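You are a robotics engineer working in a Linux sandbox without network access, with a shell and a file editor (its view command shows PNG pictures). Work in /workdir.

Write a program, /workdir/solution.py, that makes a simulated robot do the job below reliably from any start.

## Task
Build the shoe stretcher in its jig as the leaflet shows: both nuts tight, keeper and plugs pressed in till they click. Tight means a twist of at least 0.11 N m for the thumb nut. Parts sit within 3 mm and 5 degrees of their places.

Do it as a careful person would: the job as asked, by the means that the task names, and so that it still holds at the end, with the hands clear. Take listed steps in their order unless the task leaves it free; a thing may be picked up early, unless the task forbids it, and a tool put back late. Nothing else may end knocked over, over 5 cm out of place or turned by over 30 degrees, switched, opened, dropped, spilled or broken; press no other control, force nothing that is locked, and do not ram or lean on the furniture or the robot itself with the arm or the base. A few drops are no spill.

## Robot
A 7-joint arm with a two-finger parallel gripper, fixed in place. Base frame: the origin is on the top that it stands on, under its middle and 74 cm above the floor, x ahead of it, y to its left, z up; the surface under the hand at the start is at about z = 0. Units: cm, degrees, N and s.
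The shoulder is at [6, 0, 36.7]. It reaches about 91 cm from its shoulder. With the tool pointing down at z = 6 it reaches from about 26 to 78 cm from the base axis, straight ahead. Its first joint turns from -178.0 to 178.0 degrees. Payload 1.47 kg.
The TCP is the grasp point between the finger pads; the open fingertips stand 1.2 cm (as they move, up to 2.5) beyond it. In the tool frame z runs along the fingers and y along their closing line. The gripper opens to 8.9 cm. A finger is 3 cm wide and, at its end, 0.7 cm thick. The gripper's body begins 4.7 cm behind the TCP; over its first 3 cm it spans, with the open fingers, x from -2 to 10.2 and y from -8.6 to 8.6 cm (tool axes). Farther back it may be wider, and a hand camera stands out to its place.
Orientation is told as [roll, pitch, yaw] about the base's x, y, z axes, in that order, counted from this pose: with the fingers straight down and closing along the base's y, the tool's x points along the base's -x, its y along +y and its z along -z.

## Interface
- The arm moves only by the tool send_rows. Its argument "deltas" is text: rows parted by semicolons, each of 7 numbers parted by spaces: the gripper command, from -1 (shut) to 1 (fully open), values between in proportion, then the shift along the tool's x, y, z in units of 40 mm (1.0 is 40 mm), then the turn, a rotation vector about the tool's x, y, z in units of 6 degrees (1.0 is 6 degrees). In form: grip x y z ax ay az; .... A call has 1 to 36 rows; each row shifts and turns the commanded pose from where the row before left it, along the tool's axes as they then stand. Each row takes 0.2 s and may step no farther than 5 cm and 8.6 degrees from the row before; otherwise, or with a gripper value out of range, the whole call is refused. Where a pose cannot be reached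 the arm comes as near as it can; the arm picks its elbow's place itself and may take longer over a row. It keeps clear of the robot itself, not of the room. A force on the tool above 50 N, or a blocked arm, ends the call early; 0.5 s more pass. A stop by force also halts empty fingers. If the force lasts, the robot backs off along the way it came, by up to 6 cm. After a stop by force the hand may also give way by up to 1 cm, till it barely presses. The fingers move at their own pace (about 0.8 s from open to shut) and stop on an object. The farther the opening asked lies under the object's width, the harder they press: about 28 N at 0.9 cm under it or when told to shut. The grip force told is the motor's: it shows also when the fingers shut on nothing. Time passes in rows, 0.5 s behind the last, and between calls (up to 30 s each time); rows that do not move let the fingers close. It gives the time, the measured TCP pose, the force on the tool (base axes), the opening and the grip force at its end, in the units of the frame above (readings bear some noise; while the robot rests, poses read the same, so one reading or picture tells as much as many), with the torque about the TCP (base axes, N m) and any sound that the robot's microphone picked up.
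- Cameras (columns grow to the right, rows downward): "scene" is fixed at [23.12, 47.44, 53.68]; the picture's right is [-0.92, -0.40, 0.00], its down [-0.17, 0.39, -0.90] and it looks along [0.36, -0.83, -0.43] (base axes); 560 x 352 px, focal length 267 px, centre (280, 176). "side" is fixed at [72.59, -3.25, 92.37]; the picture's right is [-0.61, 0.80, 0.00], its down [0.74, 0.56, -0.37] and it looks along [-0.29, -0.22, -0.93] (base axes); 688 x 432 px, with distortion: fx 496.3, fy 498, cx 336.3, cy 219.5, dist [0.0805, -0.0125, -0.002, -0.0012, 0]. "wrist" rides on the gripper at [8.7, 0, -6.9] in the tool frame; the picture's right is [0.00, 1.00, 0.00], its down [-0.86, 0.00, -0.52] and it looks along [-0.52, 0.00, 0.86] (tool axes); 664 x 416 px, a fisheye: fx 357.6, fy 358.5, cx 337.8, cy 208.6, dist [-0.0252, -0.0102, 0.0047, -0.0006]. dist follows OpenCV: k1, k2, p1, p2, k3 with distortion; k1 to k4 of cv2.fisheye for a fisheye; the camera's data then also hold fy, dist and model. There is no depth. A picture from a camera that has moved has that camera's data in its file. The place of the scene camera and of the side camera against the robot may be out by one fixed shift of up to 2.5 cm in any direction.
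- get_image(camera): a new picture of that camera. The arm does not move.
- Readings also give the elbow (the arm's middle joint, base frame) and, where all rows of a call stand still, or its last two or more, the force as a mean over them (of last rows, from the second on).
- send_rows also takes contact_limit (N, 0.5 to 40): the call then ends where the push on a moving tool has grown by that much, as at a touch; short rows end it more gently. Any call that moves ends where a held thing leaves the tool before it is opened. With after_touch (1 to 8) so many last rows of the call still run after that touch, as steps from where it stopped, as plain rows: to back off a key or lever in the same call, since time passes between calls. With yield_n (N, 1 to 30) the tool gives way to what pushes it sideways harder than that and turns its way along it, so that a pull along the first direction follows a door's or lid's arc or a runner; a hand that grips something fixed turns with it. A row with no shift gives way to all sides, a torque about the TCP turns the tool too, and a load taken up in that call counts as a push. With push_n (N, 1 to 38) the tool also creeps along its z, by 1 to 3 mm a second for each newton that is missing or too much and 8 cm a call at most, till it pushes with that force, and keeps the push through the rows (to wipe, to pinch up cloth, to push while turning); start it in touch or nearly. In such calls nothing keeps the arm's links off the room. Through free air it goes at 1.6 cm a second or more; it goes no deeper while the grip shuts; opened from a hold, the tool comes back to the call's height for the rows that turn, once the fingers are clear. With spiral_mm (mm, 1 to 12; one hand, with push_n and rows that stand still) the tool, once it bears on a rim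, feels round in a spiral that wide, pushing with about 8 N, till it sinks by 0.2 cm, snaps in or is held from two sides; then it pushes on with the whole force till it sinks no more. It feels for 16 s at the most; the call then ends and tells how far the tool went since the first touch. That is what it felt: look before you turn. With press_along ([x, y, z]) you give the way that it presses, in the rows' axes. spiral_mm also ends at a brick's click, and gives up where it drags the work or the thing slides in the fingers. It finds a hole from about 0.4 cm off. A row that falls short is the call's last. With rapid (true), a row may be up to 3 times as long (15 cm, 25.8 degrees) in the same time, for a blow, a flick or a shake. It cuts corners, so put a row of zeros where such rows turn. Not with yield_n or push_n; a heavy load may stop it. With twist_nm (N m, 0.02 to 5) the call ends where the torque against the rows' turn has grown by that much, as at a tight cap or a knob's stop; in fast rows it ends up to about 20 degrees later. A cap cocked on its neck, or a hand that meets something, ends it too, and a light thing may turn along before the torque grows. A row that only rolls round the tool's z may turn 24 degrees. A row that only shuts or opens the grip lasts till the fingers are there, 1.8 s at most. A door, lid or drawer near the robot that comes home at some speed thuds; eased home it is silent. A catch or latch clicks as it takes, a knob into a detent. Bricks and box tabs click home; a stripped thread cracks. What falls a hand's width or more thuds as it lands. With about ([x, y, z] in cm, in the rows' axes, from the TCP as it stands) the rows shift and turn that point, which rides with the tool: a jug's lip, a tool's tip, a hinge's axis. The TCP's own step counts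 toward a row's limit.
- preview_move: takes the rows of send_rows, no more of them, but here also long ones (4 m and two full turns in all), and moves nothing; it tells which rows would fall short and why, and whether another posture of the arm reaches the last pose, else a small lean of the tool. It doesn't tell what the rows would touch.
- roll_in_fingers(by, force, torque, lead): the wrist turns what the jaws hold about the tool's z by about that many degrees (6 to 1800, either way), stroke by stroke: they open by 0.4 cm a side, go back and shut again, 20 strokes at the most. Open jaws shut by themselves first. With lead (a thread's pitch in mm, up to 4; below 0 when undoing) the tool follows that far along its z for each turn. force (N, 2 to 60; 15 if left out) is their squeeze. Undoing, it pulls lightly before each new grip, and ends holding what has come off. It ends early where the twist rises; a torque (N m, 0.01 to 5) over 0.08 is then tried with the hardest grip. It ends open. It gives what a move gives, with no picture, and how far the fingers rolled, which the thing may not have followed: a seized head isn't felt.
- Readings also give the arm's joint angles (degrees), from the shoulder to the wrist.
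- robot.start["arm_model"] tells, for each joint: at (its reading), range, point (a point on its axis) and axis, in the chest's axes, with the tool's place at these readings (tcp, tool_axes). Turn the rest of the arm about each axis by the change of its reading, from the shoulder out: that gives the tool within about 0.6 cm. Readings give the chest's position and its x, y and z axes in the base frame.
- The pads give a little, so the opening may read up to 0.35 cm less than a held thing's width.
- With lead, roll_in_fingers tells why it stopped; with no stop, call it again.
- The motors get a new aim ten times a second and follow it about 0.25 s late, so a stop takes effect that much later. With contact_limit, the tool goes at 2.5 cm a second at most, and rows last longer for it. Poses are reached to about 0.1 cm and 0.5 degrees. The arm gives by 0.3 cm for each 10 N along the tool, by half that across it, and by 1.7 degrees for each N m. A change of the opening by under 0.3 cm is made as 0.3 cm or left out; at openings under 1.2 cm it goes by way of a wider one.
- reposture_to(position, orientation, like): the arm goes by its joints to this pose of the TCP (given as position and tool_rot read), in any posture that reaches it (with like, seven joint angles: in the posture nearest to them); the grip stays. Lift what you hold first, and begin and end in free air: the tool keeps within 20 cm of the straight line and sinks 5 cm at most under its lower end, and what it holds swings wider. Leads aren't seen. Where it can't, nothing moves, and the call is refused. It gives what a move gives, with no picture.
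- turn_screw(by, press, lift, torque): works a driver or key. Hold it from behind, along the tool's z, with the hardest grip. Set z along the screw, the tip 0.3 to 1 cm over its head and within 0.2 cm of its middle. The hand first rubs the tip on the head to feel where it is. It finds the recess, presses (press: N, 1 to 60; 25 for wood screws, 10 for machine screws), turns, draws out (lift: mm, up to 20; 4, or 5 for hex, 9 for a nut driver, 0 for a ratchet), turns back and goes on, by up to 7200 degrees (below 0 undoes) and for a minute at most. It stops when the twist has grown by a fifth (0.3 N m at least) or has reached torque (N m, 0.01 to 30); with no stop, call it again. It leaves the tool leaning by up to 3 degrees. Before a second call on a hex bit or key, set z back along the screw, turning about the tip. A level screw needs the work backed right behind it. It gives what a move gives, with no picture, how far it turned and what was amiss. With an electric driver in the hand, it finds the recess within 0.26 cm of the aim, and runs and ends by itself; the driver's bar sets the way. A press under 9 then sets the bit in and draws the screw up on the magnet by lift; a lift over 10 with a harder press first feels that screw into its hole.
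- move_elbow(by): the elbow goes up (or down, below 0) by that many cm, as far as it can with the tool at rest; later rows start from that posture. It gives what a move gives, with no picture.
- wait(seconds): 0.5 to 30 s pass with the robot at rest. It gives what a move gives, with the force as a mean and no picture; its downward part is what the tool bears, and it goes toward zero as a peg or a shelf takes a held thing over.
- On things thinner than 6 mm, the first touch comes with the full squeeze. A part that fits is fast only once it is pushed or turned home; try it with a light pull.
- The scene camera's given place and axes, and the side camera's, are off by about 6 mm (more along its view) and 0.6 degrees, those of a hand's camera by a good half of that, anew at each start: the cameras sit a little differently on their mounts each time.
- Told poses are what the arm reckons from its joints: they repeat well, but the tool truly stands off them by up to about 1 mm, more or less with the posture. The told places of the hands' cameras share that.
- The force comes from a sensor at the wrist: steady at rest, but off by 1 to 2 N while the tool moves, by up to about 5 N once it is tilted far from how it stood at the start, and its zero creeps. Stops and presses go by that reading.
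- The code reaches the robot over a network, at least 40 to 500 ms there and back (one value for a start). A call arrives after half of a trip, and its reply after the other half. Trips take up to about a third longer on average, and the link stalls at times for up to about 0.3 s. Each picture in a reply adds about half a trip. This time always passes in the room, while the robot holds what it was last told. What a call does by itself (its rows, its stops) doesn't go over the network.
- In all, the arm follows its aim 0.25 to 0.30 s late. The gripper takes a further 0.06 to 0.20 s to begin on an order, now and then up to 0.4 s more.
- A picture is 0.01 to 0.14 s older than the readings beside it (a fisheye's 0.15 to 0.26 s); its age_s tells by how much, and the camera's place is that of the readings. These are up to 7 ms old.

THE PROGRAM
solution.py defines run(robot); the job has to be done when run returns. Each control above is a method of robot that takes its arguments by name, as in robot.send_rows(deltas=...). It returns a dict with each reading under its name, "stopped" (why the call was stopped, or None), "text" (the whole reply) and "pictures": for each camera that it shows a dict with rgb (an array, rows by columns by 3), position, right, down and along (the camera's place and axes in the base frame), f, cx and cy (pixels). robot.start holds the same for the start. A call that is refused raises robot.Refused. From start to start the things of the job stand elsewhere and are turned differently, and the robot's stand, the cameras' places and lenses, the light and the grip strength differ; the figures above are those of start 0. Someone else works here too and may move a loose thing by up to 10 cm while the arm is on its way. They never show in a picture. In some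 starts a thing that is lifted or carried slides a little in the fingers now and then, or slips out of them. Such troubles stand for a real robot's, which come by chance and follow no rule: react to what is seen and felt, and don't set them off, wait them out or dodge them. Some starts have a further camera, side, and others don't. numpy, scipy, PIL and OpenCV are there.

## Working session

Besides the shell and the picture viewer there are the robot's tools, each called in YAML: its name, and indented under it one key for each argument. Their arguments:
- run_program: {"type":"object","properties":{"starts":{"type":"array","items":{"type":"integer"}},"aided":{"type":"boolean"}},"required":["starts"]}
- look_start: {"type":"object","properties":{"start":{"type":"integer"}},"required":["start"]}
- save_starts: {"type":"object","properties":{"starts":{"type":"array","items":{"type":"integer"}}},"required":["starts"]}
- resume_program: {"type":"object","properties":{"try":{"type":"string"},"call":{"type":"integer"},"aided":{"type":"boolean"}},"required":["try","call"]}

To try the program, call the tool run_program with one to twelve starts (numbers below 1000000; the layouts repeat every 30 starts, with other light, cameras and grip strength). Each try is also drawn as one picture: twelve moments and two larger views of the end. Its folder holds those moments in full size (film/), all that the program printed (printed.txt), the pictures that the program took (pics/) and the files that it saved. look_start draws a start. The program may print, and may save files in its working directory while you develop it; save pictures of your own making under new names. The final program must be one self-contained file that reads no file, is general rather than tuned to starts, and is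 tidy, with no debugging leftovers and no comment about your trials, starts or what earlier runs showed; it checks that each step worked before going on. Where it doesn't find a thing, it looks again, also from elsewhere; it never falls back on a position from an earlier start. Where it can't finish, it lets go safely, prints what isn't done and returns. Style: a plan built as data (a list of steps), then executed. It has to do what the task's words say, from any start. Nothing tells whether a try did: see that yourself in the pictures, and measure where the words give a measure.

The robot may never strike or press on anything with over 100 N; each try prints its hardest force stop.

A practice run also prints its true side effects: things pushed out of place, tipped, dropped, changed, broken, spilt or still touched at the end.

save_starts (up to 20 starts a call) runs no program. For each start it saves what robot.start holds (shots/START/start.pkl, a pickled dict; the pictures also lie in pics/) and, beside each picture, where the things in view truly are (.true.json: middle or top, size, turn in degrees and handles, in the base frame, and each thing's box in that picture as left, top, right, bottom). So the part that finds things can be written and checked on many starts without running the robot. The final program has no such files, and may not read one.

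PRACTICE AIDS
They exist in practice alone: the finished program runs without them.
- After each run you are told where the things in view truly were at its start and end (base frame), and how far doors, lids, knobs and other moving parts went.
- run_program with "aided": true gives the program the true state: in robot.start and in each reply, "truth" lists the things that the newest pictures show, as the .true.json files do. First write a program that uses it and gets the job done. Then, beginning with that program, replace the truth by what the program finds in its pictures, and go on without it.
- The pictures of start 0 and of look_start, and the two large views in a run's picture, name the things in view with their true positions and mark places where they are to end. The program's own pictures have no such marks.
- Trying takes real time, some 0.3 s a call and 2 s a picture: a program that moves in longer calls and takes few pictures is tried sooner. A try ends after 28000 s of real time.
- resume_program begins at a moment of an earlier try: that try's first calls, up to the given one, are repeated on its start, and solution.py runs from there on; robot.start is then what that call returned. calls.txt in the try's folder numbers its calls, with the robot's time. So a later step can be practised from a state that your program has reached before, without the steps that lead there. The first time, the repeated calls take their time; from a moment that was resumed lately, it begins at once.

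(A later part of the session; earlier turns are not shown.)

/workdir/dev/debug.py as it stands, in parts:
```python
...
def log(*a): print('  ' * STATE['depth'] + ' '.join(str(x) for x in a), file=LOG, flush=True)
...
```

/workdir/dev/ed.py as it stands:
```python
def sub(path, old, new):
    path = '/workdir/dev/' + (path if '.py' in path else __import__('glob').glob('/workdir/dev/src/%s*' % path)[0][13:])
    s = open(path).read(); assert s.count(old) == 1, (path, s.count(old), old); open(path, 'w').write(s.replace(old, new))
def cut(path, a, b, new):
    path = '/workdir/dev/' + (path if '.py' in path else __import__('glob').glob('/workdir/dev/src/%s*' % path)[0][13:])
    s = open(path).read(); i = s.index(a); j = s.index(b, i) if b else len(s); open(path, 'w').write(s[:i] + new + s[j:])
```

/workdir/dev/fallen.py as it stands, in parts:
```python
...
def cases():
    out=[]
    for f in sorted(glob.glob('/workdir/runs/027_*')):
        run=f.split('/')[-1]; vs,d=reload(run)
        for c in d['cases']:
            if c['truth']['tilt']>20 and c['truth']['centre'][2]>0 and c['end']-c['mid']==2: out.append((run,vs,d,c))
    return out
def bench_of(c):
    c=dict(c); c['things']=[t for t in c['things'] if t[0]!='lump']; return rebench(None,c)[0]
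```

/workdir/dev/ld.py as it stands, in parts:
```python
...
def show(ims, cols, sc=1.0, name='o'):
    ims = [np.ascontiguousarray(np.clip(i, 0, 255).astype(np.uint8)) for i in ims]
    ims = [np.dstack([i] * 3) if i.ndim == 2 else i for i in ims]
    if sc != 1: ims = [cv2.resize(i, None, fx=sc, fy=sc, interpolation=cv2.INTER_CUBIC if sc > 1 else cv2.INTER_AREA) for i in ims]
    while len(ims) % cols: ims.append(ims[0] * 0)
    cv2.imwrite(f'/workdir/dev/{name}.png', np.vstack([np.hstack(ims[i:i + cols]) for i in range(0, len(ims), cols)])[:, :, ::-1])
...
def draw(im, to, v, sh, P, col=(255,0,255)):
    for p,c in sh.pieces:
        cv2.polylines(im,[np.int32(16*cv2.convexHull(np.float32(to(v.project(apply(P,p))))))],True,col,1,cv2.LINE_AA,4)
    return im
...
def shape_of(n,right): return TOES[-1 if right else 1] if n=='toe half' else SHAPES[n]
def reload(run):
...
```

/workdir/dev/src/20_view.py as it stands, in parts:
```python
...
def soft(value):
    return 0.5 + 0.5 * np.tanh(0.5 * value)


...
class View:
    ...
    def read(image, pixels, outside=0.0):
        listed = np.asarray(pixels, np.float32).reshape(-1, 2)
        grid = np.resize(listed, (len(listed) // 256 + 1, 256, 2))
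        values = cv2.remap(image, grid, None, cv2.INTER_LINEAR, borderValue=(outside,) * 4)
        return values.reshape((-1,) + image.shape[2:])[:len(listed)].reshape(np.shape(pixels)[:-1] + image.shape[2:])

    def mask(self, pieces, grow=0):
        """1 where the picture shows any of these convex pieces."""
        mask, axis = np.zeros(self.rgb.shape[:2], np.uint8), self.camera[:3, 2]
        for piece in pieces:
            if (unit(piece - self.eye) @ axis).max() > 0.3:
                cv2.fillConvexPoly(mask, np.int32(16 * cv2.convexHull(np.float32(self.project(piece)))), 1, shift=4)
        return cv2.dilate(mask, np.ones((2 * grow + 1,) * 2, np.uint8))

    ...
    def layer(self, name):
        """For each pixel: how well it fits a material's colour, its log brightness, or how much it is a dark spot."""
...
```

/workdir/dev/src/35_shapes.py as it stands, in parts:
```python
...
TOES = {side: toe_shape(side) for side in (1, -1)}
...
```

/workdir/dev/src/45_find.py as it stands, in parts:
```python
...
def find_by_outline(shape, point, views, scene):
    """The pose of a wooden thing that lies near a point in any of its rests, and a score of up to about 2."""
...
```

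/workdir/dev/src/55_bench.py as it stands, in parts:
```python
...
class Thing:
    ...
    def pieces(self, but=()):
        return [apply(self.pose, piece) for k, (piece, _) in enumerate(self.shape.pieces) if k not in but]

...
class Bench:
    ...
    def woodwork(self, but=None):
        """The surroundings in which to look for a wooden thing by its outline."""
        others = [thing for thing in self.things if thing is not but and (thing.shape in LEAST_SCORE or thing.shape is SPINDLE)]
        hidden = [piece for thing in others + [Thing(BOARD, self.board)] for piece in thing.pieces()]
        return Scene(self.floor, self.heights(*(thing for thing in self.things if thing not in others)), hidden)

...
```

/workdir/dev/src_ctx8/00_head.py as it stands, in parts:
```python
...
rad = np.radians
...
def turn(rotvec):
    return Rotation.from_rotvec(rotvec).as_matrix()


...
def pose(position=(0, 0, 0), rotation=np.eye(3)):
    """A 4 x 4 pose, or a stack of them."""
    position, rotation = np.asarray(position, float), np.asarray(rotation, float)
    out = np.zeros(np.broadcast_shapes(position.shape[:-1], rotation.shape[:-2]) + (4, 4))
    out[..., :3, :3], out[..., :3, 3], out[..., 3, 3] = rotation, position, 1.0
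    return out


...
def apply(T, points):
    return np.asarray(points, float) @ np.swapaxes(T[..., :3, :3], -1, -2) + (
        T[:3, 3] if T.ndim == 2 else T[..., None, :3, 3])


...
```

```bash
cd /workdir/dev; export OMP_NUM_THREADS=1; cat > t1.py <<'EOF'
from ld import *
vs,d=reload('028_start31'); ims=[]
for k in (12,13,15):
    v=vs[k]; im=np.ascontiguousarray(np.uint8(np.clip(v.rgb,0,255)))
    draw(im,lambda x:x,v,TOES[1],d['jig']@pose((-33.2,-3.2,1.7),turn(X*rad(77))))
    ims+= [im]
vs,d=reload('028_start30')
import re
L=open('/workdir/runs/028_start30/log.txt').read().splitlines(); last=0;ks=[]
for l in L:
    if l.strip().startswith('view'): last=int(l.split()[1])
    if 'notice_big + <toe half [ 29' in l: ks.append(last)
print(ks)
for k in ks[:2]+[ks[0]+1]:
    v=vs[k]; im=np.ascontiguousarray(np.uint8(np.clip(v.rgb,0,255)))
    draw(im,lambda x:x,v,TOES[1],d['jig']@pose((29.7,-20.8,1.7),turn(Z*rad(-94.5))@turn(X*rad(83))))
    ims+= [im]
show(ims,3,0.7)
EOF
timeout 200 python t1.py; sed -n '/^def timber_spots/,/^def levelled/p;/^def find_by_outline/,/^def [a-z_]*spindle/p' src/45_find.py | head -120; grep -n "^def \|^class " src/45_find.py src/40_space.py
```

```text
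[36, 41, 59]
def find_by_outline(shape, point, views, scene):
    """The pose of a wooden thing that lies near a point in any of its rests, and a score of up to about 2."""
    whole = shape.outlined
    coarse, sharp = (Patches(views, 'timber', point, shape.size, cell, scene, 4.0) for cell in (0.3, 0.15))
    yaws, tries, fits = turn(rad(np.arange(0, 360, 6 if shape.size > 5 else 12))[:, None] * Z), [], [(0.0, None)]
    for rest in shape.rests if coarse.cuts else []:
        poses, gains = coarse.search(whole, yaws @ tipped(rest), scene.floor)
        order = np.argsort(-gains)
        tries += [(gains[k], poses[k]) for k in order[thinned(yaws[order, 0], 0.8)[:4]] if gains[k] > 8]
    for _, T in sorted(tries, key=lambda entry: -entry[0])[:8]:
        T, agreed = fit(whole, T, views, np.r_[1, 1, 0.5, 0.15, 0.15, 0.3], (0.9, 0.6, 0.35, 0.2))
        fits.append((agreed + (sharp.gain(whole, T) + 0.3 * contours(whole, T, views, scene.heights)) / (6.5 * shape.size)
                     - 0.3 * unsupported(shape, T, scene.floor).sum(), T))
    score, T = max(fits, key=lambda entry: entry[0])
    if score and shape is HEEL:
        T = max(T, T @ pose(Z * 4.55, turn(X * np.pi)), key=lambda T: slot_shown(T, views))
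    return T, score


def timber_spots(views, hidden):
def timber_spots(views, hidden):
    """Points in the middle of large patches of light wood."""
    """Points in the middle of large patches of light wood."""
    points = []
    points = []
    for view in views:
    for view in views:
        scale = view.focal[0] / (1.15 * view.eye[2])
        scale = view.focal[0] / (1.15 * view.eye[2])
        shown = cv2.GaussianBlur(view.layer('timber') * view.clear * (1 - view.mask(hidden, 3)), (0, 0), 1.2 * scale)
        shown = cv2.GaussianBlur(view.layer('timber') * view.clear * (1 - view.mask(hidden, 3)), (0, 0), 1.2 * scale)
        points += [point for point in view.at_height(peaks(shown, 0.5, int(5 * scale) | 1), 2.2) if view.sees(point)]
        points += [point for point in view.at_height(peaks(shown, 0.5, int(5 * scale) | 1), 2.2) if view.sees(point)]
    points = np.reshape(points, (-1, 3))
    points = np.reshape(points, (-1, 3))
    return points[thinned(points, 3.0)]
    return points[thinned(points, 3.0)]




def find_spindle(views, wanted):
def find_spindle(views, wanted):
    """The spindle's pose, found from the red patches that may be its knob; and the share of its outline that agrees."""
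    knobs = np.concatenate([view.at_height(blobs(view, 'red'), z) for view in views for z in (1.3, 2.2, 3.1, 4.0, 5.0)])
    knobs = knobs[wanted(knobs)]
    if not len(knobs):
        return None, 0.0
    yaw, pitch = (v.ravel()[:, None] for v in np.meshgrid(rad(np.arange(0, 360, 2.5)), rad([-12, -6, 0, 6, 12])))
    rotations = turn(yaw * Z) @ turn(pitch * Y)
    poses = pose(knobs[thinned(knobs, 0.4)][:, None] + 9.4 * rotations[:, :, 0], rotations).reshape(-1, 4, 4)
    hint = sum(view.value('brass', apply(poses, [SPINDLE.centre]), 0.3)[:, 0] for view in views)
    poses = poses[np.argsort(-hint)[:400]]
    T = fit(SPINDLE, poses[likeness(SPINDLE, poses, views).argmax()], views, reaches=(0.8, 0.5))[0]
    return fit_spindle(T, views)


def fit_spindle(T, views, rolls=(0, -25, 25, -50, 50)):
    """Refines the spindle's pose from several rolls about its rod."""
    fits = [fit(SPINDLE, T @ pose(rotation=turn(X * rad(roll))), views, reaches=(0.5, 0.3, 0.2, 0.12)) for roll in rolls]
    return max(fits, key=lambda entry: entry[1] - 0.03 * tilt_of(entry[0]))


def find_fixture(shape, jig, views, xs, ys):
    """The pose of the board or the leaflet, which stand near a given place beside the jig."""
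    x, y, yaw = (v.ravel() for v in np.meshgrid(xs, ys, rad([-4.5, -3, -1.5, 0, 1.5, 3, 4.5])))
    poses = jig @ pose(np.c_[x, y, 0 * x], turn(yaw[:, None] * Z))
    scores = likeness(shape, poses, views)
    if scores.max() < 0.4:
        return None
    return fit(shape, poses[scores.argmax()], views, np.r_[1, 1, 0.01, 1e-4, 1e-4, 0.05], (0.8, 0.5, 0.3))[0]


def spot_small(shapes, views, scene, wanted):
    """All small things of one colour that the pictures show at wanted places, as (shape, pose, agreement)."""
    points = []
    for view in sorted(views, key=lambda view: view.eye[2]):
        pixels = blobs(view, shapes[0].colour, scene.hidden)
        near = view.at_height(pixels, 1.5)
        near = view.at_height(pixels, scene.floor.at(near, True) + shapes[0].centre[2] * 0.7)
        points.append(near[wanted(near) & view.sees(near) & (np.linalg.norm(near - view.eye, axis=1) < 62)])
    points, found = np.concatenate(points), []
    for point in points[thinned(points, 1.2)]:
        if all(np.linalg.norm((apply(T, shape.centre) - point)[:2]) > min(shape.size, 1.5) for shape, T, _ in found):
            near = sorted((view for view in views if view.sees(point)), key=lambda view: -view.scale(point))[:3]
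            shape, T, agreed = find_small(shapes, point, near, scene)
            if agreed > 0.4 and all(np.linalg.norm(apply(T, shape.centre) - apply(U, other.centre)) > 1.2 for other, U, _ in found):
                found.append((shape, T, agreed))
    return found
src/45_find.py:6:def spaced(corners, pixels, step, most=200):
src/45_find.py:18:def outline(shape, T, view):
src/45_find.py:37:def edge_marks(shape, T, view, reach):
src/45_find.py:60:def hole_marks(holes, T, view, reach):
src/45_find.py:79:def fit(shape, T, views, spread=LOOSE, reaches=(0.6, 0.35, 0.2, 0.12), axes=np.eye(3)):
src/45_find.py:109:def likeness(shape, poses, views):
src/45_find.py:120:def peaks(image, least, apart):
src/45_find.py:126:def blobs(view, colour, hidden=()):
src/45_find.py:135:def thinned(points, apart):
src/45_find.py:145:class Scene:
src/45_find.py:155:class Patches:
src/45_find.py:215:def crosses(faces, points, eye):
src/45_find.py:225:def contours(shape, T, views, heights):
src/45_find.py:248:def attitudes(shape, fine):
src/45_find.py:265:def unsupported(shape, T, floor):
src/45_find.py:272:def levelled(shape, T, views, floor):
src/45_find.py:280:def settled(shape, T, floor):
src/45_find.py:290:def find_small(shapes, point, views, scene, fine=False):
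src/45_find.py:316:def silhouette(shape, T, views):
src/45_find.py:326:def find_by_holes(shapes, views, floor, wanted):
src/45_find.py:356:def slot_shown(T, views):
src/45_find.py:367:def find_by_outline(shape, point, views, scene):
src/45_find.py:386:def timber_spots(views, hidden):
src/45_find.py:397:def find_spindle(views, wanted):
src/45_find.py:412:def fit_spindle(T, views, rolls=(0, -25, 25, -50, 50)):
src/45_find.py:418:def find_fixture(shape, jig, views, xs, ys):
src/45_find.py:428:def spot_small(shapes, views, scene, wanted):
src/40_space.py:3:def filled(corners, step):
src/40_space.py:13:def finger_points(opening, narrowest=None, margin=0.1):
src/40_space.py:24:def body_points(opening):
src/40_space.py:38:def link_points(points):
src/40_space.py:45:class Heights:
src/40_space.py:88:def in_sight(heights, points, eyes, start):
src/40_space.py:98:def joint_line(a, b, step):
src/40_space.py:104:def joint_way(ends, free):
src/40_space.py:142:def robot_stand():
src/40_space.py:148:def under_plate(points, margin=0.8):
src/40_space.py:154:def leaflet_steps(T):
```

View /workdir/dev/o.png

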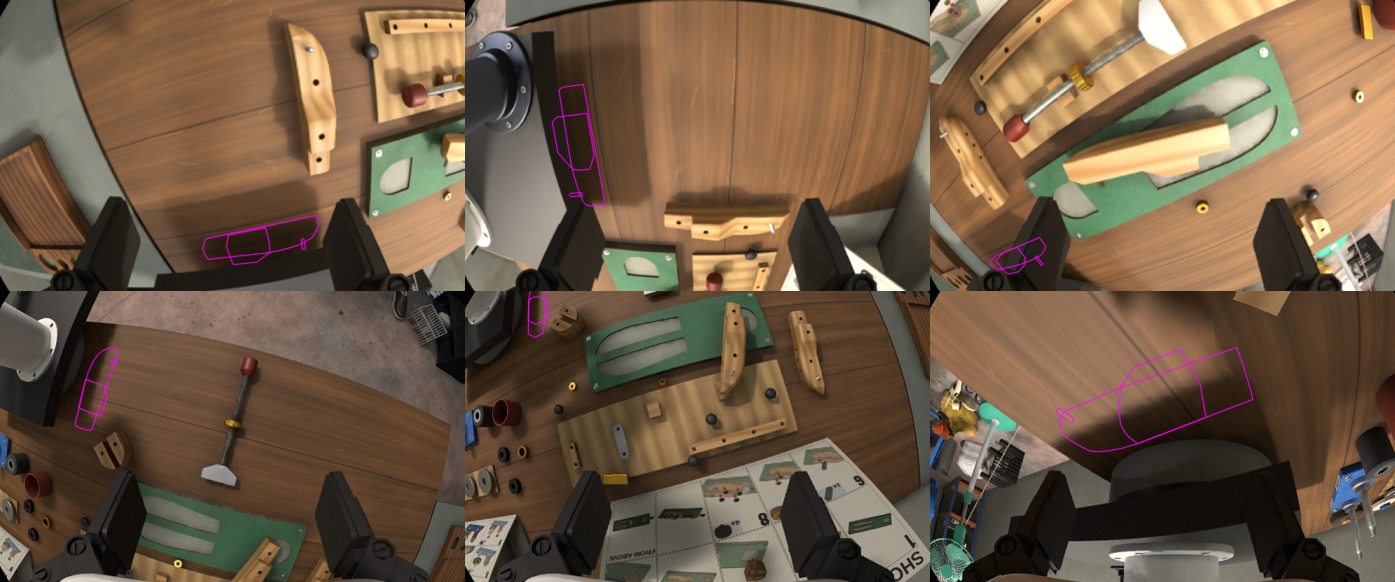

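```bash
cd /workdir/dev; sed -n '/^class View/,$p' src/20_view.py; sed -n '/^class Patches/,/^def crosses/p' src/45_find.py; cat fallen.py t_f.py
```

```text
class View:
    """One picture of the wrist camera."""

    def __init__(self, picture, hand, opening, lens):
        self.rgb = np.asarray(picture['rgb'], np.float32)
        self.focal = np.array([picture['f'], picture.get('fy', picture['f'])])
        self.centre = np.array([picture['cx'], picture['cy']])
        self.dist = np.asarray(picture['dist'], float)
        self.hand, self.opening, self.lens = hand, opening, lens
        self.size = np.array(self.rgb.shape[1::-1])
        self.cache = {}

    @property
    def camera(self):
        return self.hand @ self.lens.mount

    @property
    def eye(self):
        return self.camera[:3, 3]

    def bend(self, angle):
        a2, k = angle * angle, self.dist
        return 1 + a2 * (k[0] + a2 * (k[1] + a2 * (k[2] + a2 * k[3])))

    def project(self, points):
        camera = self.camera
        local = (points - camera[:3, 3]) @ camera[:3, :3]
        radius = np.maximum(np.hypot(local[..., 0], local[..., 1]), 1e-9)
        angle = np.minimum(np.arctan2(radius, local[..., 2]), 1.35)
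        return self.centre + self.focal * local[..., :2] * (angle * self.bend(angle) / radius)[..., None]

    def rays(self, pixels):
        m = (np.asarray(pixels, float) - self.centre) / self.focal
        bent = np.maximum(np.linalg.norm(m, axis=-1), 1e-9)
        angle = bent
        for _ in range(6):
            angle = bent / self.bend(angle)
        return np.concatenate([m * (np.sin(angle) / bent)[..., None], np.cos(angle)[..., None]], -1) @ self.camera[:3, :3].T

    def at_height(self, pixels, z):
        rays = self.rays(pixels)
        return self.eye + rays * ((z - self.eye[2]) / np.minimum(rays[..., 2], -1e-3))[..., None]

    @staticmethod
    def read(image, pixels, outside=0.0):
        listed = np.asarray(pixels, np.float32).reshape(-1, 2)
        grid = np.resize(listed, (len(listed) // 256 + 1, 256, 2))
        values = cv2.remap(image, grid, None, cv2.INTER_LINEAR, borderValue=(outside,) * 4)
        return values.reshape((-1,) + image.shape[2:])[:len(listed)].reshape(np.shape(pixels)[:-1] + image.shape[2:])

    def mask(self, pieces, grow=0):
        """1 where the picture shows any of these convex pieces."""
        mask, axis = np.zeros(self.rgb.shape[:2], np.uint8), self.camera[:3, 2]
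        for piece in pieces:
            if (unit(piece - self.eye) @ axis).max() > 0.3:
                cv2.fillConvexPoly(mask, np.int32(16 * cv2.convexHull(np.float32(self.project(piece)))), 1, shift=4)
        return cv2.dilate(mask, np.ones((2 * grow + 1,) * 2, np.uint8))

    @property
    def clear(self):
        """1 where the picture shows the room and not the fingers or the lens's rim."""
        if 'clear' not in self.cache:
            disc = cv2.circle(np.zeros(self.rgb.shape[:2], np.uint8), np.int32(self.centre).tolist(), int(self.focal[0]), 1, -1)
            fingers = self.mask([apply(self.hand, piece) for piece in finger_pieces(self.opening)], 2)
            self.cache['clear'] = np.float32(cv2.erode(disc, np.ones((5, 5), np.uint8), borderValue=0) > fingers)
        return self.cache['clear']

    def cover(self, pieces):
        """Leaves out of the clear part of the picture what these pieces hide."""
        self.cache['clear'] = self.clear * (1 - self.mask(pieces, 2))

    def sees(self, points):
        return (self.read(self.clear, self.project(points)) > 0.99) & ~behind_stand(self.eye, points)

    @property
    def green(self):
        if 'green' not in self.cache:
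            self.cache['green'] = self.rgb @ np.float32([-0.385, 1, -0.615])
        return self.cache['green']

    def layer(self, name):
        """For each pixel: how well it fits a material's colour, its log brightness, or how much it is a dark spot."""
        if name not in self.cache:
            rgb = cv2.GaussianBlur(self.rgb, (0, 0), 0.7)
            r, light, b = cv2.split(np.log(rgb * self.lens.gains + 4))
            redder, warmer = r - light, light - b
            grey = soft((0.18 - np.hypot(redder, warmer + 0.03)) / 0.025)
            glare = soft((rgb[..., 1] - 238) / 3) * np.maximum(soft((rgb[..., 2] - 222) / 4), soft((warmer - 0.42) / 0.02))
            glare = np.maximum(glare, 0.85 * soft((rgb[..., 1] - 249) / 1.5))
            bright = np.log(rgb @ np.float32([0.5, 0.4, 0.1]) + 10)
            blurs = [cv2.GaussianBlur(bright, (0, 0), s) for s in (0.9, 1.5, 2.5, 4.2, 7.0)]
            spot = np.max([wide - fine for fine, wide in zip(blurs, blurs[2:])], 0)
            red, green, blue = cv2.split(rgb * self.lens.gains)
            dull = (0.62 * soft((19 - red + blue) / 2.5) + 0.38 * soft((6 - red + blue) / 2)) * soft((red - green + 10) / 1.5)
            dark = soft((105 - green) / 8)
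            steel = np.maximum(grey * (0.75 * soft((light - 3.55) / 0.06) + 0.25 * soft((light - 3.9) / 0.08)), glare)
            scale = np.clip(self.scale(self.at_height(self.centre, 1.0)), 3, 32)
            shade = cv2.morphologyEx(light, cv2.MORPH_BLACKHAT, np.ones((int(2.8 * scale) | 1,) * 2, np.uint8))
            on_grey = self.mask(self.lens.greys, 2) > 0
            dark = np.where(on_grey, dark * (0.45 * soft((shade - 0.33) / 0.05) + 0.55 * soft((shade - 0.8) / 0.08)), dark)
            steel = np.where(on_grey, 0.45 * steel, steel)
            ringed = cv2.morphologyEx(dull * dark, cv2.MORPH_CLOSE, cv2.getStructuringElement(cv2.MORPH_ELLIPSE, (int(1.3 * scale) | 1,) * 2))
            self.cache.update(
                edge=np.minimum(np.hypot(*np.gradient(blurs[0])) / 0.08, 1),
                tones=np.log(rgb + 12), bright=bright, spot=np.clip(spot / 0.25, 0, 1), black=np.maximum(dull * dark, ringed * soft((6 - red + blue) / 2)), steel=steel,
                brass=np.maximum(soft((warmer - 0.52 - 0.3 * np.maximum(0, 4.4 - light)) / 0.035), 0.7 * glare),
                red=soft((redder - warmer - 0.27) / 0.035) * soft((redder - 0.3) / 0.03),
                wood=soft((light - 4.72) / 0.12 + np.minimum(0.035 - redder + warmer, 0.1) / 0.025)
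                * soft((redder - 0.07) / 0.015) * soft((0.52 - warmer) / 0.03))
            self.cache['timber'] = np.maximum(self.cache['wood'] ** 2, soft((warmer - redder - 0.05) / 0.02) * soft((redder - 0.07) / 0.015))
        return self.cache[name]

    def value(self, name, points, unseen=0.0):
        return np.where(self.sees(points), self.read(self.layer(name), self.project(points)), unseen)

    def scale(self, point):
        """Pixels to a cm at a point."""
        return self.focal[0] / np.linalg.norm(point - self.eye, axis=-1)


def behind_stand(eye, points):
    """Whether the robot's plate hides points from an eye."""
    hidden = False
    for z in (PLATE[2][0], PLATE[2][1]):
        share = np.clip((z - points[..., 2:]) / np.maximum(eye[..., 2:] - points[..., 2:], 1e-3), 0, 1)
        x, y, _ = np.moveaxis(points + share * (eye - points), -1, 0)
        hidden = hidden | (x > PLATE[0][0]) & (x < PLATE[0][1]) & (y > PLATE[1][0]) & (y < PLATE[1][1])
    return hidden


def finger_pieces(opening):
    """Convex pieces that cover the fingers and their links, in the tool frame."""
    half, tip = opening / 2, tip_depth(opening)
    pieces = [box((-1.5, 1.5), (half, half + 0.7), (tip, tip - 4.6)),
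              box((-0.9, 0.9), (half, half + 1.45), (tip - 1.5, tip - 4.6)),
              np.r_[box((-1.6, 1.6), (half + 0.2, half + 2.2), (tip - 3.9, tip - 6.5)),
                    box((-1.6, 1.6), (half + 0.2, half + 4.6), (tip - 5.6, tip - 6.5))]]
    return [piece * (1, side, 1) for piece in pieces for side in (1, -1)]


def steepest(view, image, pixels, normals, reach):
    """Offsets along the normals to where the image falls fastest, and how fast it falls there."""
    steps = np.arange(-reach - 1, reach + 1.1, 0.5)
    line = pixels[:, None] + steps[:, None] * normals[:, None]
    fall = -2 * ndimage.gaussian_filter1d(view.read(image, line), 1.5, axis=1, order=1, mode='nearest')
    best = np.clip((fall * (1 - 0.3 * (steps / reach) ** 2)).argmax(1), 1, len(steps) - 2)
    before, peak, after = (fall[np.arange(len(fall)), best + k] for k in (-1, 0, 1))
    offset = steps[best] + np.clip(0.25 * (before - after) / np.minimum(before - 2 * peak + after, -1e-6), -0.5, 0.5)
    return offset, np.where(abs(offset) < reach, peak, 0.0)


def image_normals(view, points, tangents, outward):
    """Pixels of edge points, and the unit normals of their edges there, pointing outward."""
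    pixels = view.project(points)
    along = view.project(points + 0.02 * tangents) - pixels
    normals = unit(np.stack([along[:, 1], -along[:, 0]], 1))
    return pixels, normals * np.sign(((view.project(points + 0.02 * outward) - pixels) * normals).sum(1))[:, None]


class Patches:
    """Square cut-outs of a colour layer round a point, one for each picture and each facing its camera."""

    def __init__(self, views, colour, centre, size, cell, scene, reach=1.6):
        self.centre, self.cell, self.reach, self.count = centre, cell, reach, int((size + reach + 1) / cell)
        steps = np.arange(-self.count, self.count + 1) * cell
        self.cuts = []
        for view in views:
            back = unit(view.eye - centre)
            right = unit(np.cross(back, view.camera[:3, 1]))
            axes = np.c_[right, np.cross(back, right), back]
            plane = centre + np.stack(np.meshgrid(steps, steps), -1) @ axes[:, :2].T
            pixels = view.project(plane)
            known = view.sees(plane) * (1 - view.read(np.float32(view.mask(scene.hidden, 1)), pixels))
            sight = in_sight(scene.heights, plane[::3, ::3] + Z * 0.2, view.eye, size + 0.3)
            known = known * cv2.resize(np.float32(sight), known.shape) ** 2 * 0.9 + 0.1 * known
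            if known.mean() > 0.1:
                values = np.float32((2 * view.read(view.layer(colour), pixels) - 1) * known)
                self.cuts.append((values, axes, np.linalg.norm(view.eye - centre)))
        self.weights = unit([1 / distance for _, _, distance in self.cuts]) ** 2 * cell * cell

    def spots(self, points, axes, distance):
        local = (points - self.centre) @ axes
        return local[..., :2] * (distance / (distance - local[..., 2:])) / self.cell

    def stamps(self, shape, poses, axes, distance, count):
        """Silhouettes of the shape; the holes that face the camera are left out."""
        masks = np.zeros((len(poses), 2 * count + 1, 2 * count + 1), np.float32)
        layers = [(piece, 1.0) for piece, colour in shape.pieces if colour] + [(hole + ring(0.25, 0, 8), 0.0) for hole in shape.holes]
        for piece, value in layers:
            corners = np.int32(16 * (self.spots(apply(poses, piece), axes, distance) + count))
            for mask, hull, T in zip(masks, corners, poses):
                if value or T[:3, 2] @ axes[:, 2] > 0.3:
                    cv2.fillConvexPoly(mask, cv2.convexHull(hull), value, shift=4)
        return [0.5 * (mask + cv2.erode(mask, PLUS)) for mask in masks]

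    def gain(self, shape, T):
        """The area of the colour that a pose explains, less the area that it wrongly covers."""
        return sum(weight * (self.stamps(shape, T[None], axes, distance, self.count)[0] * values).sum()
                   for weight, (values, axes, distance) in zip(self.weights, self.cuts))

    def search(self, shape, rotations, floor):
        """For each rotation: the best pose near the centre that roughly rests on the floor, and its gain."""
        poses = pose(self.centre - rotations @ shape.centre, rotations)
        count = int(shape.size / self.cell) + 2
        shifts = box(*[np.linspace(-self.reach, self.reach, 21)] * 2, np.linspace(-1.6, 1.6, 17))
        gains = np.zeros((len(poses), len(shifts)), np.float32)
        for weight, (values, axes, distance) in zip(self.weights, self.cuts):
            at = np.clip(np.rint(self.spots(self.centre + shifts, axes, distance)).astype(int) + self.count - count,
                         0, 2 * (self.count - count))
            for row, mask in zip(gains, self.stamps(shape, poses, axes, distance, count)):
                row += weight * cv2.matchTemplate(values, mask, cv2.TM_CCORR)[at[:, 1], at[:, 0]]
        points = apply(poses, shape.points)
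        feet = points[np.arange(len(poses)), points[..., 2].argmin(1)][:, None] + shifts
        gains -= (self.reach / 1.6) ** 2 * (0.4 * np.maximum(feet[..., 2] - floor.at(self.centre + shifts, True) - 0.2, 0)
                                            + np.clip(floor.at(feet) - feet[..., 2] - 0.2, 0, 0.6))
        best = gains.argmax(1)
        return shifted(poses, shifts[best]), gains[np.arange(len(poses)), best]


def crosses(faces, points, eye):
exec(open('/workdir/dev/ld.py').read())
def cases():
    out=[]
    for f in sorted(glob.glob('/workdir/runs/027_*')):
        run=f.split('/')[-1]; vs,d=reload(run)
        for c in d['cases']:
            if c['truth']['tilt']>20 and c['truth']['centre'][2]>0 and c['end']-c['mid']==2: out.append((run,vs,d,c))
    return out
def bench_of(c):
    c=dict(c); c['things']=[t for t in c['things'] if t[0]!='lump']; return rebench(None,c)[0]
exec(open('/workdir/dev/fallen.py').read())
ims=[]; rng=np.random.default_rng(0); sel=[int(a) for a in sys.argv[1:]]
for n,(run,vs,d,c) in enumerate(cases()):
    if sel and n not in sel: continue
    b=bench_of(c); sh=shape_of(c['name'],c['right']); p=np.array(c['truth']['centre']); sc=b.woodwork(); out=[]
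    for views in (vs[c['first']:c['mid']],vs[c['end']:c['end']+1],vs[c['mid']:c['end']]):
        t=time.time(); P=timber_spots(views,sc.hidden); P=P[b.holds(P)]; R=[]
        for q in P:
            T,s=find_by_outline(sh,q,[v for v in views if v.sees(q)],sc)
            if s>0.5: R.append((s,np.linalg.norm(apply(T,(sh.points.min(0)+sh.points.max(0))/2)-p),T))
        R.sort(key=lambda r:-r[0]); good=[r for r in R if r[1]<2.5][:1]; bad=[r for r in R if r[1]>=2.5][:1]
        H=find_by_holes([sh],views,b.floor,lambda x:np.linalg.norm(x-p,axis=1)<9)
        out.append('%d pts '%len(P)+' '.join('%.2f d%.1f t%.0f%s'%(s,e,np.degrees(tilt_of(T)),' sl%.1f/%.1f'%(slot_shown(T,views),slot_shown(T@pose(Z*4.55,turn(X*np.pi)),views)) if sh is HEEL else '') for s,e,T in good)+''.join(' BAD%.2f d%.0f'%r[:2] for r in bad)+(' HOLES%.1f'%H[0][0] if H and H[0][0]>4 else ''))
    print(n,c['name'][:4],c['truth']['tilt'],' | '.join(out))
    if sh is HEEL and good:
      T=good[0][2]
      for v in views:
        im,to=fullcrop(v,p+box((-4.5,4.5),(-4.5,4.5),(0,)),(200,150),0)
        for cr in sh.creases[1:3]: cv2.polylines(im,[np.int32(16*to(v.project(apply(T,cr))))],True,(0,0,255),1,cv2.LINE_AA,4)
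        cv2.putText(im,'%d'%n,(2,12),0,.45,(0,255,0)); ims.append(im)
show(ims,8)
```

```bash
cd /workdir/dev; export OMP_NUM_THREADS=1; cat > t1.py <<'EOF'
from ld import *
ims=[]
def stats(v,P,sh=TOES[1]):
    m=v.mask([apply(P,p) for p,_ in sh.pieces[:2]])>0; m&=v.layer('timber')>0.5
    r,l,b=cv2.split(np.log(cv2.GaussianBlur(v.rgb,(0,0),.7)*v.lens.gains+4))
    if m.sum()>20: print(m.sum(),'light',np.percentile(l[m],(10,50,90)).round(2),'redder',np.percentile((r-l)[m],(10,50,90)).round(2),'w-r',np.percentile((2*l-b-r)[m],(10,50,90)).round(2), 'median light',np.median(l[v.clear>0]).round(2))
vs,d=reload('028_start31')
for k in (12,13,16,17):
    v=vs[k]; P=d['jig']@pose((-33.2,-3.2,1.7),turn(X*rad(77))); stats(v,P)
    ims+=[v.rgb,v.layer('timber')*255]
vs,d=reload('028_start30')
for k in (36,59):
    v=vs[k]; P=d['jig']@pose((29.7,-20.8,1.7),turn(Z*rad(-94.5))@turn(X*rad(83))); stats(v,P)
    ims+=[v.rgb,v.layer('timber')*255]
show(ims,4,0.5)
exec(open('fallen.py').read())
for run,vs,d,c in cases():
    sh=shape_of(c['name'],c['right']); b=bench_of(c); views=vs[c['mid']:c['end']]
    T,s=find_by_outline(sh,np.array(c['truth']['centre']),views,b.woodwork())
    if s: print(run,'%.2f'%s,end=' '); stats(views[0],T,sh)
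EOF
timeout 500 python t1.py
```

```text
5656 light [3.23 3.37 3.58] redder [0.27 0.3  0.32] w-r [0.07 0.11 0.15] median light 4.56
5649 light [3.33 3.47 3.62] redder [0.26 0.29 0.31] w-r [0.07 0.1  0.14] median light 4.62
18595 light [3.1  3.34 3.55] redder [0.27 0.3  0.32] w-r [0.07 0.11 0.16] median light 4.26
9892 light [3.3  3.44 3.64] redder [0.26 0.29 0.31] w-r [0.07 0.1  0.15] median light 4.44
962 light [3.12 3.29 3.55] redder [0.3  0.33 0.36] w-r [0.06 0.11 0.18] median light 4.29
786 light [3.28 3.42 3.67] redder [0.29 0.32 0.35] w-r [0.06 0.1  0.16] median light 4.41
027_start30 1.80 9409 light [4.43 5.   5.17] redder [0.22 0.25 0.3 ] w-r [0.04 0.07 0.11] median light 4.61
027_start30 1.38 16567 light [4.74 5.09 5.16] redder [0.23 0.24 0.28] w-r [0.07 0.09 0.12] median light 4.62
027_start30 1.23 15143 light [4.15 4.89 5.05] redder [0.23 0.26 0.3 ] w-r [0.08 0.1  0.14] median light 4.53
027_start31 1.97 9553 light [4.17 5.23 5.35] redder [0.1  0.2  0.39] w-r [0.03 0.09 0.13] median light 4.86
027_start31 1.42 17548 light [5.03 5.27 5.35] redder [0.09 0.15 0.22] w-r [0.04 0.06 0.09] median light 4.81
027_start31 1.37 15674 light [4.69 4.91 5.32] redder [0.12 0.24 0.31] w-r [0.06 0.13 0.19] median light 4.87
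027_start34 1.68 7494 light [4.53 5.12 5.42] redder [0.11 0.28 0.36] w-r [0.05 0.1  0.12] median light 4.97
027_start34 1.06 19031 light [4.66 4.95 5.09] redder [0.23 0.26 0.29] w-r [0.04 0.08 0.12] median light 4.61
027_start35 1.61 15200 light [4.97 5.37 5.5 ] redder [0.22 0.25 0.3 ] w-r [-0.01  0.03  0.09] median light 4.88
027_start35 1.50 17275 light [4.06 4.98 5.16] redder [0.24 0.28 0.32] w-r [0.03 0.09 0.13] median light 4.45
027_start37 1.86 10164 light [4.55 4.99 5.23] redder [0.19 0.24 0.3 ] w-r [-0.    0.09  0.14] median light 4.56
027_start37 1.55 16082 light [4.83 5.12 5.24] redder [0.2  0.24 0.28] w-r [0.01 0.05 0.09] median light 4.7
027_start37 0.81 14667 light [4.1  4.7  5.07] redder [0.22 0.27 0.31] w-r [0.08 0.1  0.13] median light 4.6
027_start39 2.19 11076 light [4.69 5.09 5.28] redder [0.21 0.28 0.34] w-r [0.07 0.09 0.12] median light 4.71
027_start39 0.91 16862 light [4.71 5.21 5.33] redder [0.19 0.23 0.26] w-r [0.01 0.02 0.05] median light 4.71
027_start40 1.30 8660 light [4.21 4.67 4.83] redder [0.29 0.34 0.4 ] w-r [0.01 0.05 0.09] median light 4.38
027_start40 1.80 17702 light [5.06 5.35 5.49] redder [0.25 0.28 0.31] w-r [-0.03 -0.02  0.01] median light 4.85
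027_start42 1.59 8408 light [4.33 5.01 5.35] redder [0.27 0.31 0.42] w-r [-0.01  0.05  0.08] median light 4.79
027_start42 1.36 16951 light [4.15 5.06 5.45] redder [0.24 0.29 0.41] w-r [-0.06  0.01  0.07] median light 4.75
027_start43 2.09 10423 light [4.7  5.14 5.31] redder [0.21 0.26 0.32] w-r [0.07 0.1  0.14] median light 4.71
027_start43 1.60 16463 light [4.99 5.2  5.3 ] redder [0.19 0.21 0.26] w-r [0.08 0.09 0.11] median light 4.72
027_start43 1.63 14724 light [4.93 5.15 5.27] redder [0.19 0.23 0.27] w-r [0.07 0.1  0.12] median light 4.6
```

View /workdir/dev/o.png

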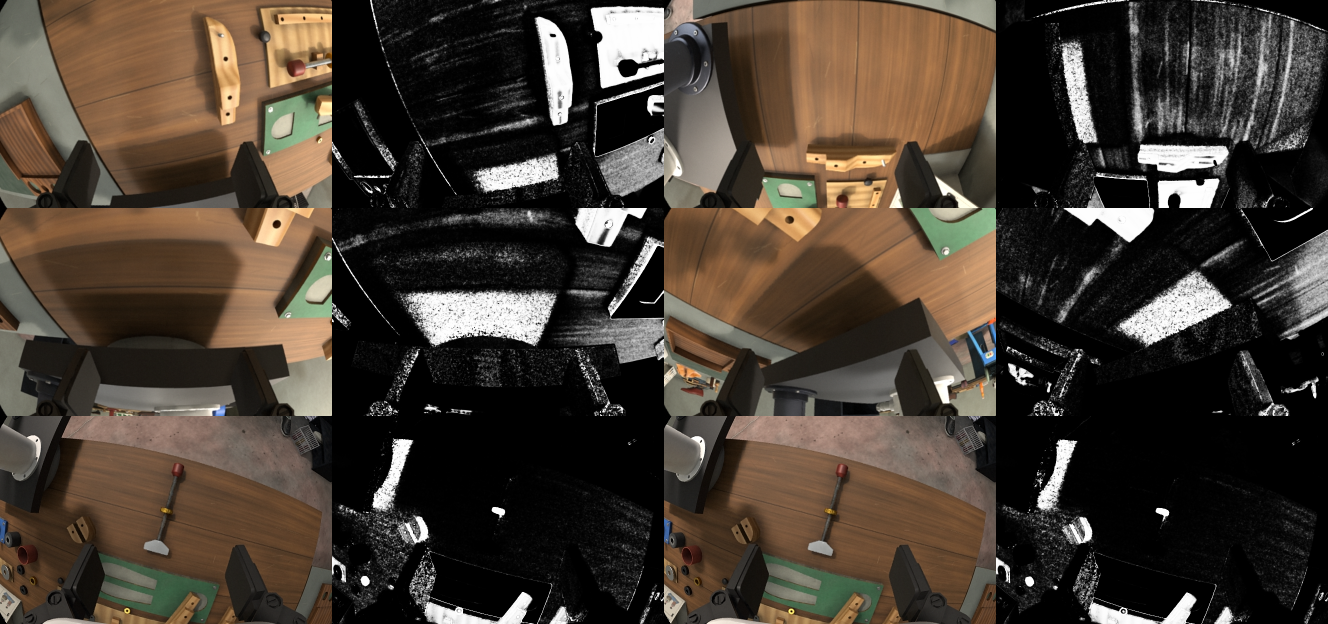

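```bash
cd /workdir/dev; python - <<'EOF'
from ed import *
sub('20', """            self.cache['timber'] = np.maximum(self.cache['wood'] ** 2, soft((warmer - redder - 0.05) / 0.02) * soft((redder - 0.07) / 0.015))""",
"""            shaded = soft((warmer - redder - 0.05) / 0.02) * soft((redder - 0.07) / 0.015) * soft((light - 3.8) / 0.06)
            self.cache['timber'] = np.maximum(self.cache['wood'] ** 2, shaded)""")
EOF
for s in 30 32; do grep -n 'take.* t[89][0-9]\.' -A9 ../runs/028_start$s/log.txt | cut -c1-200 | head -12; grep -c . ../runs/028_start$s/calls.txt; done; sed -n '93,101p' ../runs/028_start30/calls.txt | cut -c1-200; grep 'put_aside.* t[89][0-9]\.' -A300 ../runs/028_start32/log.txt | grep 'put_aside\|< choose_grasp <' | tail -5 | cut -c1-150
```

```text
117:    > take  <toe half [-10.35   3.25   3.42] y37.0 t88.8 s1.31>  [call 90, t 233]
118-      view 26 q [ -34.   30.   -3.  130.  -56.    5. -108.]
119-      fit toe half (v26) moved [ 0.04 -0.08  0.01] [ 0.02 -0.03 -0.09] agreed 0.79 -> [-10.39   3.34   3.44] y36.9 t88.8 T toe half d[-0.13 -0.05 -0.02] dyaw -0.5 tilt 90
120-      #96 send_rows {'contact_limit': 6} p[48.69, -27.05, 4.63] q[ -28   35   -9  126  -60    0 -101] F[-0.1, 0.8, -0.7] M[-0.15, -0.02, -0.03] w1.79  
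121-    > set_down    1.82 [call 98, t 254]
122-      #99 send_rows {} p[56.3, -22.97, 11.83] q[-22  29   0 118 -43  24 -71] F[-0.5, 0.7, -0.3] M[-0.11, -0.04, 0.0] w0.00 stopped in row 12: the held thing left the tool 
123-      TROUBLE a part slipped out of the fingers
124-    TROUBLE a part slipped out of the fingers
125-  TROUBLE a part slipped out of the fingers
126-> recover  [call 99, t 258]
372
117:    > take  <toe half [-11.61  -3.2    3.42] y-64.6 t90.2 s1.72>  [call 89, t 276]
118-      view 26 q [ 36.  26. -11. 131.  90.  25.  51.]
119-      fit toe half (v26) moved [ 0.01  0.03 -0.01] [-0.01 -0.    0.21] agreed 0.71 -> [-11.63  -3.22   3.41] y-64.4 t90.2 T toe half d[-0.05 -0.12  0.  ] dyaw -0.4 tilt 90
120-      #95 send_rows {'contact_limit': 6} p[48.71, 22.34, 5.54] q[ 34  31  -9 128  96  25  45] F[-0.3, -0.2, -0.1] M[0.03, -0.05, 0.0] w1.76  
121-    > set_down    1.82 [call 97, t 300]
122-      #98 send_rows {} p[52.3, 20.83, 9.26] q[ 41  28  -9 129  71   3  33] F[-0.3, 0.2, -0.1] M[-0.03, -0.05, 0.01] w0.00 stopped in row 12: the held thing left the tool 
123-      TROUBLE a part slipped out of the fingers
124-    TROUBLE a part slipped out of the fingers
125-  TROUBLE a part slipped out of the fingers
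126-> recover  [call 98, t 303]
--
558:    > take  <toe half [-19.61 -16.46   1.82] y-5.0 t89.5 s1.64>  [call 315, t 1006]
427
93 249.4 s send_rows
94 249.5 s get_image
95 250.6 s send_rows
96 252.1 s send_rows
97 253.3 s send_rows
98 254.3 s send_rows
99 257.7 s send_rows
100 258.8 s send_rows
101 260.5 s send_rows
    < choose_grasp <grasp c3.35 w3.6 open 5.0/3.9 lean 5/5 q[  42.   68.    0.   59.    6.   54. -112.]>
  < choose_grasp <grasp c3.32 w3.6 open 5.0/3.9 lean 5/5 q[41. 49. -0. 98. -5. 29. 36.]>
  < choose_grasp <grasp c1.56 w5.4 open 6.8/6.8 lean 5/5 q[ 45.  18.   0. 159.  61.   6.  30.]>
  < choose_grasp <grasp c0.65 w5.4 open 6.8/6.8 lean 0/0 q[ 31.  29.   0. 137.   0.  14. -63.]>
  < choose_grasp <grasp c0.03 w1.0 open 2.4/2.4 lean 0/0 q[  5.  36.   0. 119.   0.  24. -40.]>
```

```bash
cd /workdir/dev; sed -n '/^def find_by_holes/,/^def slot_shown/p' src/45_find.py; grep -v 'fit toe\|fit heel\|view \|fit plug\|fit thumb\|fit keeper' ../runs/028_start30/log.txt | sed -n '/call 105/,/call 225/p' | cut -c1-170 | grep -v 'notice_small\|reposture' | head -40
```

```text
def find_by_holes(shapes, views, floor, wanted):
    """Upright poses of wooden things, as (score, shape, pose), found from the dark spots that may be their first hole."""
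    anchors = []
    for view in views:
        woody = cv2.blur(view.layer('wood'), (int(1.2 * view.focal[0] / view.eye[2]),) * 2) > 0.35
        spots = peaks(cv2.GaussianBlur(view.layer('spot'), (0, 0), 1.0) * view.clear * woody, 0.3, 5)[:150]
        for base in (0.0, 0.8, POCKET_FLOOR, JIG_TOP):
            points = view.at_height(spots, base + shapes[0].holes[0, 2])
            levels = floor.at(points[:, None] + np.r_[ring(1.5, 0, 6), ring(0, 0, 1)])
            anchors.append(points[wanted(points) & (abs(levels - base).min(1) < 0.05)])
    anchors = np.concatenate(anchors)
    anchors = anchors[thinned(anchors, 0.12)]
    found = []
    for shape in shapes if len(anchors) else []:
        rotations = turn(rad(np.arange(0, 360, 2 if shape.size > 5 else 4))[:, None] * Z)
        poses = pose(anchors[:, None] - rotations @ shape.holes[0], rotations)
        hint = sum(view.value('spot', apply(poses, shape.holes[1:]), 0.2).sum(-1) for view in views)
        poses = poses[np.arange(len(poses))[:, None], np.argsort(-hint, axis=1)[:, :10]].reshape(-1, 4, 4)
        scores = likeness(shape, poses, views)
        order = np.argsort(-scores)[:60]
        for k in order[thinned(apply(poses[order], box((-2, 2), [0], [0])).reshape(-1, 6), 1.0)[:4]]:
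            T, agreed = fit(shape, poses[k], views, np.r_[1, 1, 0.5, 0.02, 0.02, 0.2], (0.4, 0.25))
            found.append((likeness(shape, T[None], views)[0] + agreed + 3 * silhouette(shape, T, views)
                          - unsupported(shape, T, floor).sum(), shape, T))
    return sorted(found, key=lambda entry: -entry[0])


SLOT = np.r_[box((-1.8, -0.9, 0, 0.9, 1.8), [0], [4.55]), box((-2.7, 2.7), [0], (3.2, 3.7, 4.2))]


def slot_shown(T, views):
> do  left toe half [call 105, t 272]
  > inspect  <toe half [-9.45  5.16  1.72] y69.7 t1.3 s4.60> [call 105, t 272]
  < inspect True <toe half [-9.04  5.2   1.71] y76.5 t3.2 s5.02> TRUE toe half d[-0.31  0.19 -0.34] dyaw 6.0 tilt 7
  notice_big + <toe half [ 29.72 -20.83   1.77] y-94.5 t83.5 s1.19>  TRUE heel block d[-12.2   10.96  -0.29] dyaw -51.0 tilt 0
  > inspect  <toe half [ 29.72 -20.83   1.77] y-94.5 t83.5 s1.19> [call 124, t 324]
  < inspect False <toe half [ 29.72 -20.83   1.77] y-94.5 t83.5 s1.19> TRUE heel block d[-12.2   10.96  -0.29] dyaw -51.0 tilt 0
  notice_big + <toe half [ 29.5  -15.64   2.11] y-101.9 t90.0 s1.09>  TRUE heel block d[-12.     6.05  -0.19] dyaw -58.3 tilt 0
  > inspect  <toe half [ 29.5  -15.64   2.11] y-101.9 t90.0 s1.09> [call 138, t 364]
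  < inspect False <toe half [ 29.5  -15.64   2.11] y-101.9 t90.0 s1.09> TRUE heel block d[-12.     6.05  -0.19] dyaw -58.3 tilt 0
  notice_big + <toe half [ 30.19 -20.46   4.06] y-101.2 t178.0 s1.06>  TRUE heel block d[-10.61  10.46  -0.39] dyaw -57.6 tilt 0
  notice_big + <toe half [ 31.72 -23.41   1.57] y87.4 t89.3 s0.71>  TRUE heel block d[-14.2   13.49  -0.7 ] dyaw 131.0 tilt 0
  > inspect  <toe half [ 31.72 -23.41   1.57] y87.4 t89.3 s0.71> [call 167, t 441]
  < inspect False <toe half [ 31.72 -23.41   1.57] y87.4 t89.3 s0.71> TRUE heel block d[-14.2   13.49  -0.7 ] dyaw 131.0 tilt 0
  notice_big + <toe half [ 29.92 -27.04   3.93] y-91.8 t162.3 s1.07>  TRUE heel block d[-10.86  17.18  -0.42] dyaw -48.2 tilt 0
  > inspect  <toe half [ 29.92 -27.04   3.93] y-91.8 t162.3 s1.07> [call 184, t 492]
  < inspect False <toe half [ 29.92 -27.04   3.93] y-91.8 t162.3 s1.07> TRUE heel block d[-10.86  17.18  -0.42] dyaw -48.2 tilt 0
  notice_big + <toe half [ 30.65 -14.4    1.84] y-108.3 t91.1 s0.97>  TRUE heel block d[-13.09   5.06  -0.5 ] dyaw -64.7 tilt 0
  > adopt  left toe half [call 196, t 523]
  TROUBLE no toe half to be found
> recover  [call 202, t 545]
> do  left toe half [call 203, t 547]
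  > inspect  <toe half [-9.04  5.2   1.71] y76.5 t3.2 s5.02> [call 203, t 547]
  < inspect True <toe half [-9.24  5.3   1.77] y70.1 t5.2 s5.57> TRUE toe half d[ 0.08 -0.01 -0.29] dyaw -0.3 tilt 7
  > inspect  <plug [14.86 -4.73  1.68] y-26.5 t51.0 s0.55> [call 207, t 557]
  < inspect False <plug [14.86 -4.73  1.68] y-26.5 t51.0 s0.55> TRUE heel block d[ 3.97 -5.07  0.01] dyaw 17.1 tilt 0
  > inspect  <plug [16.98  6.99  3.64] y70.2 t143.0 s0.55> [call 211, t 569]
  < inspect False <plug [16.98  6.99  3.64] y70.2 t143.0 s0.55> TRUE thumb nut d[ 4.47 -3.46  2.34] dyaw -60.3 tilt 0
  > inspect  <plug [-15.05  -6.59   1.68] y151.2 t51.0 s0.58> [call 215, t 577]
  < inspect False <plug [-15.05  -6.59   1.68] y151.2 t51.0 s0.58> TRUE toe half d[ 6.47 11.44 -1.89] dyaw 80.8 tilt 7
  > inspect  <toe half [-9.24  5.3   1.77] y70.1 t5.2 s5.57> [call 219, t 591]
  < inspect True <toe half [-9.34  5.35  1.85] y70.2 t4.1 s5.56> TRUE toe half d[ 0.12 -0.02 -0.21] dyaw -0.2 tilt 7
  < choose_grasp <grasp c1.47 w3.6 open 5.0/5.0 lean 3/5 q[-34.  47.   0.  95.   2.  41.  75.]>
  > take  <toe half [-9.34  5.35  1.85] y70.2 t4.1 s5.56>  [call 223, t 603]
    #228 send_rows {'contact_limit': 6} p[54.97, -32.01, 5.19] q[-26  48  -8  94  11  41  69] F[-1.2, 0.4, -0.4] M[-0.05, -0.15, -0.01] w5.01  
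  > insert  left toe half [call 230, t 613]
    in hand  TRUE toe half d[ 0.35 -0.13 -0.16] dyaw -0.7 tilt 1
    jig moved [-0.04  0.01] 0.06
    #234 send_rows {'contact_limit': 3.0} p[36.86, -27.26, 4.65] q[-22  27 -14 139  36  13 110] F[-1.0, 0.3, -1.0] M[-0.05, -0.23, -0.01] w3.60 stopped in row 5: TOUCH 
    touch True [ 0.05 -0.09  0.35]
  > check  left toe half [call 236, t 624]
```

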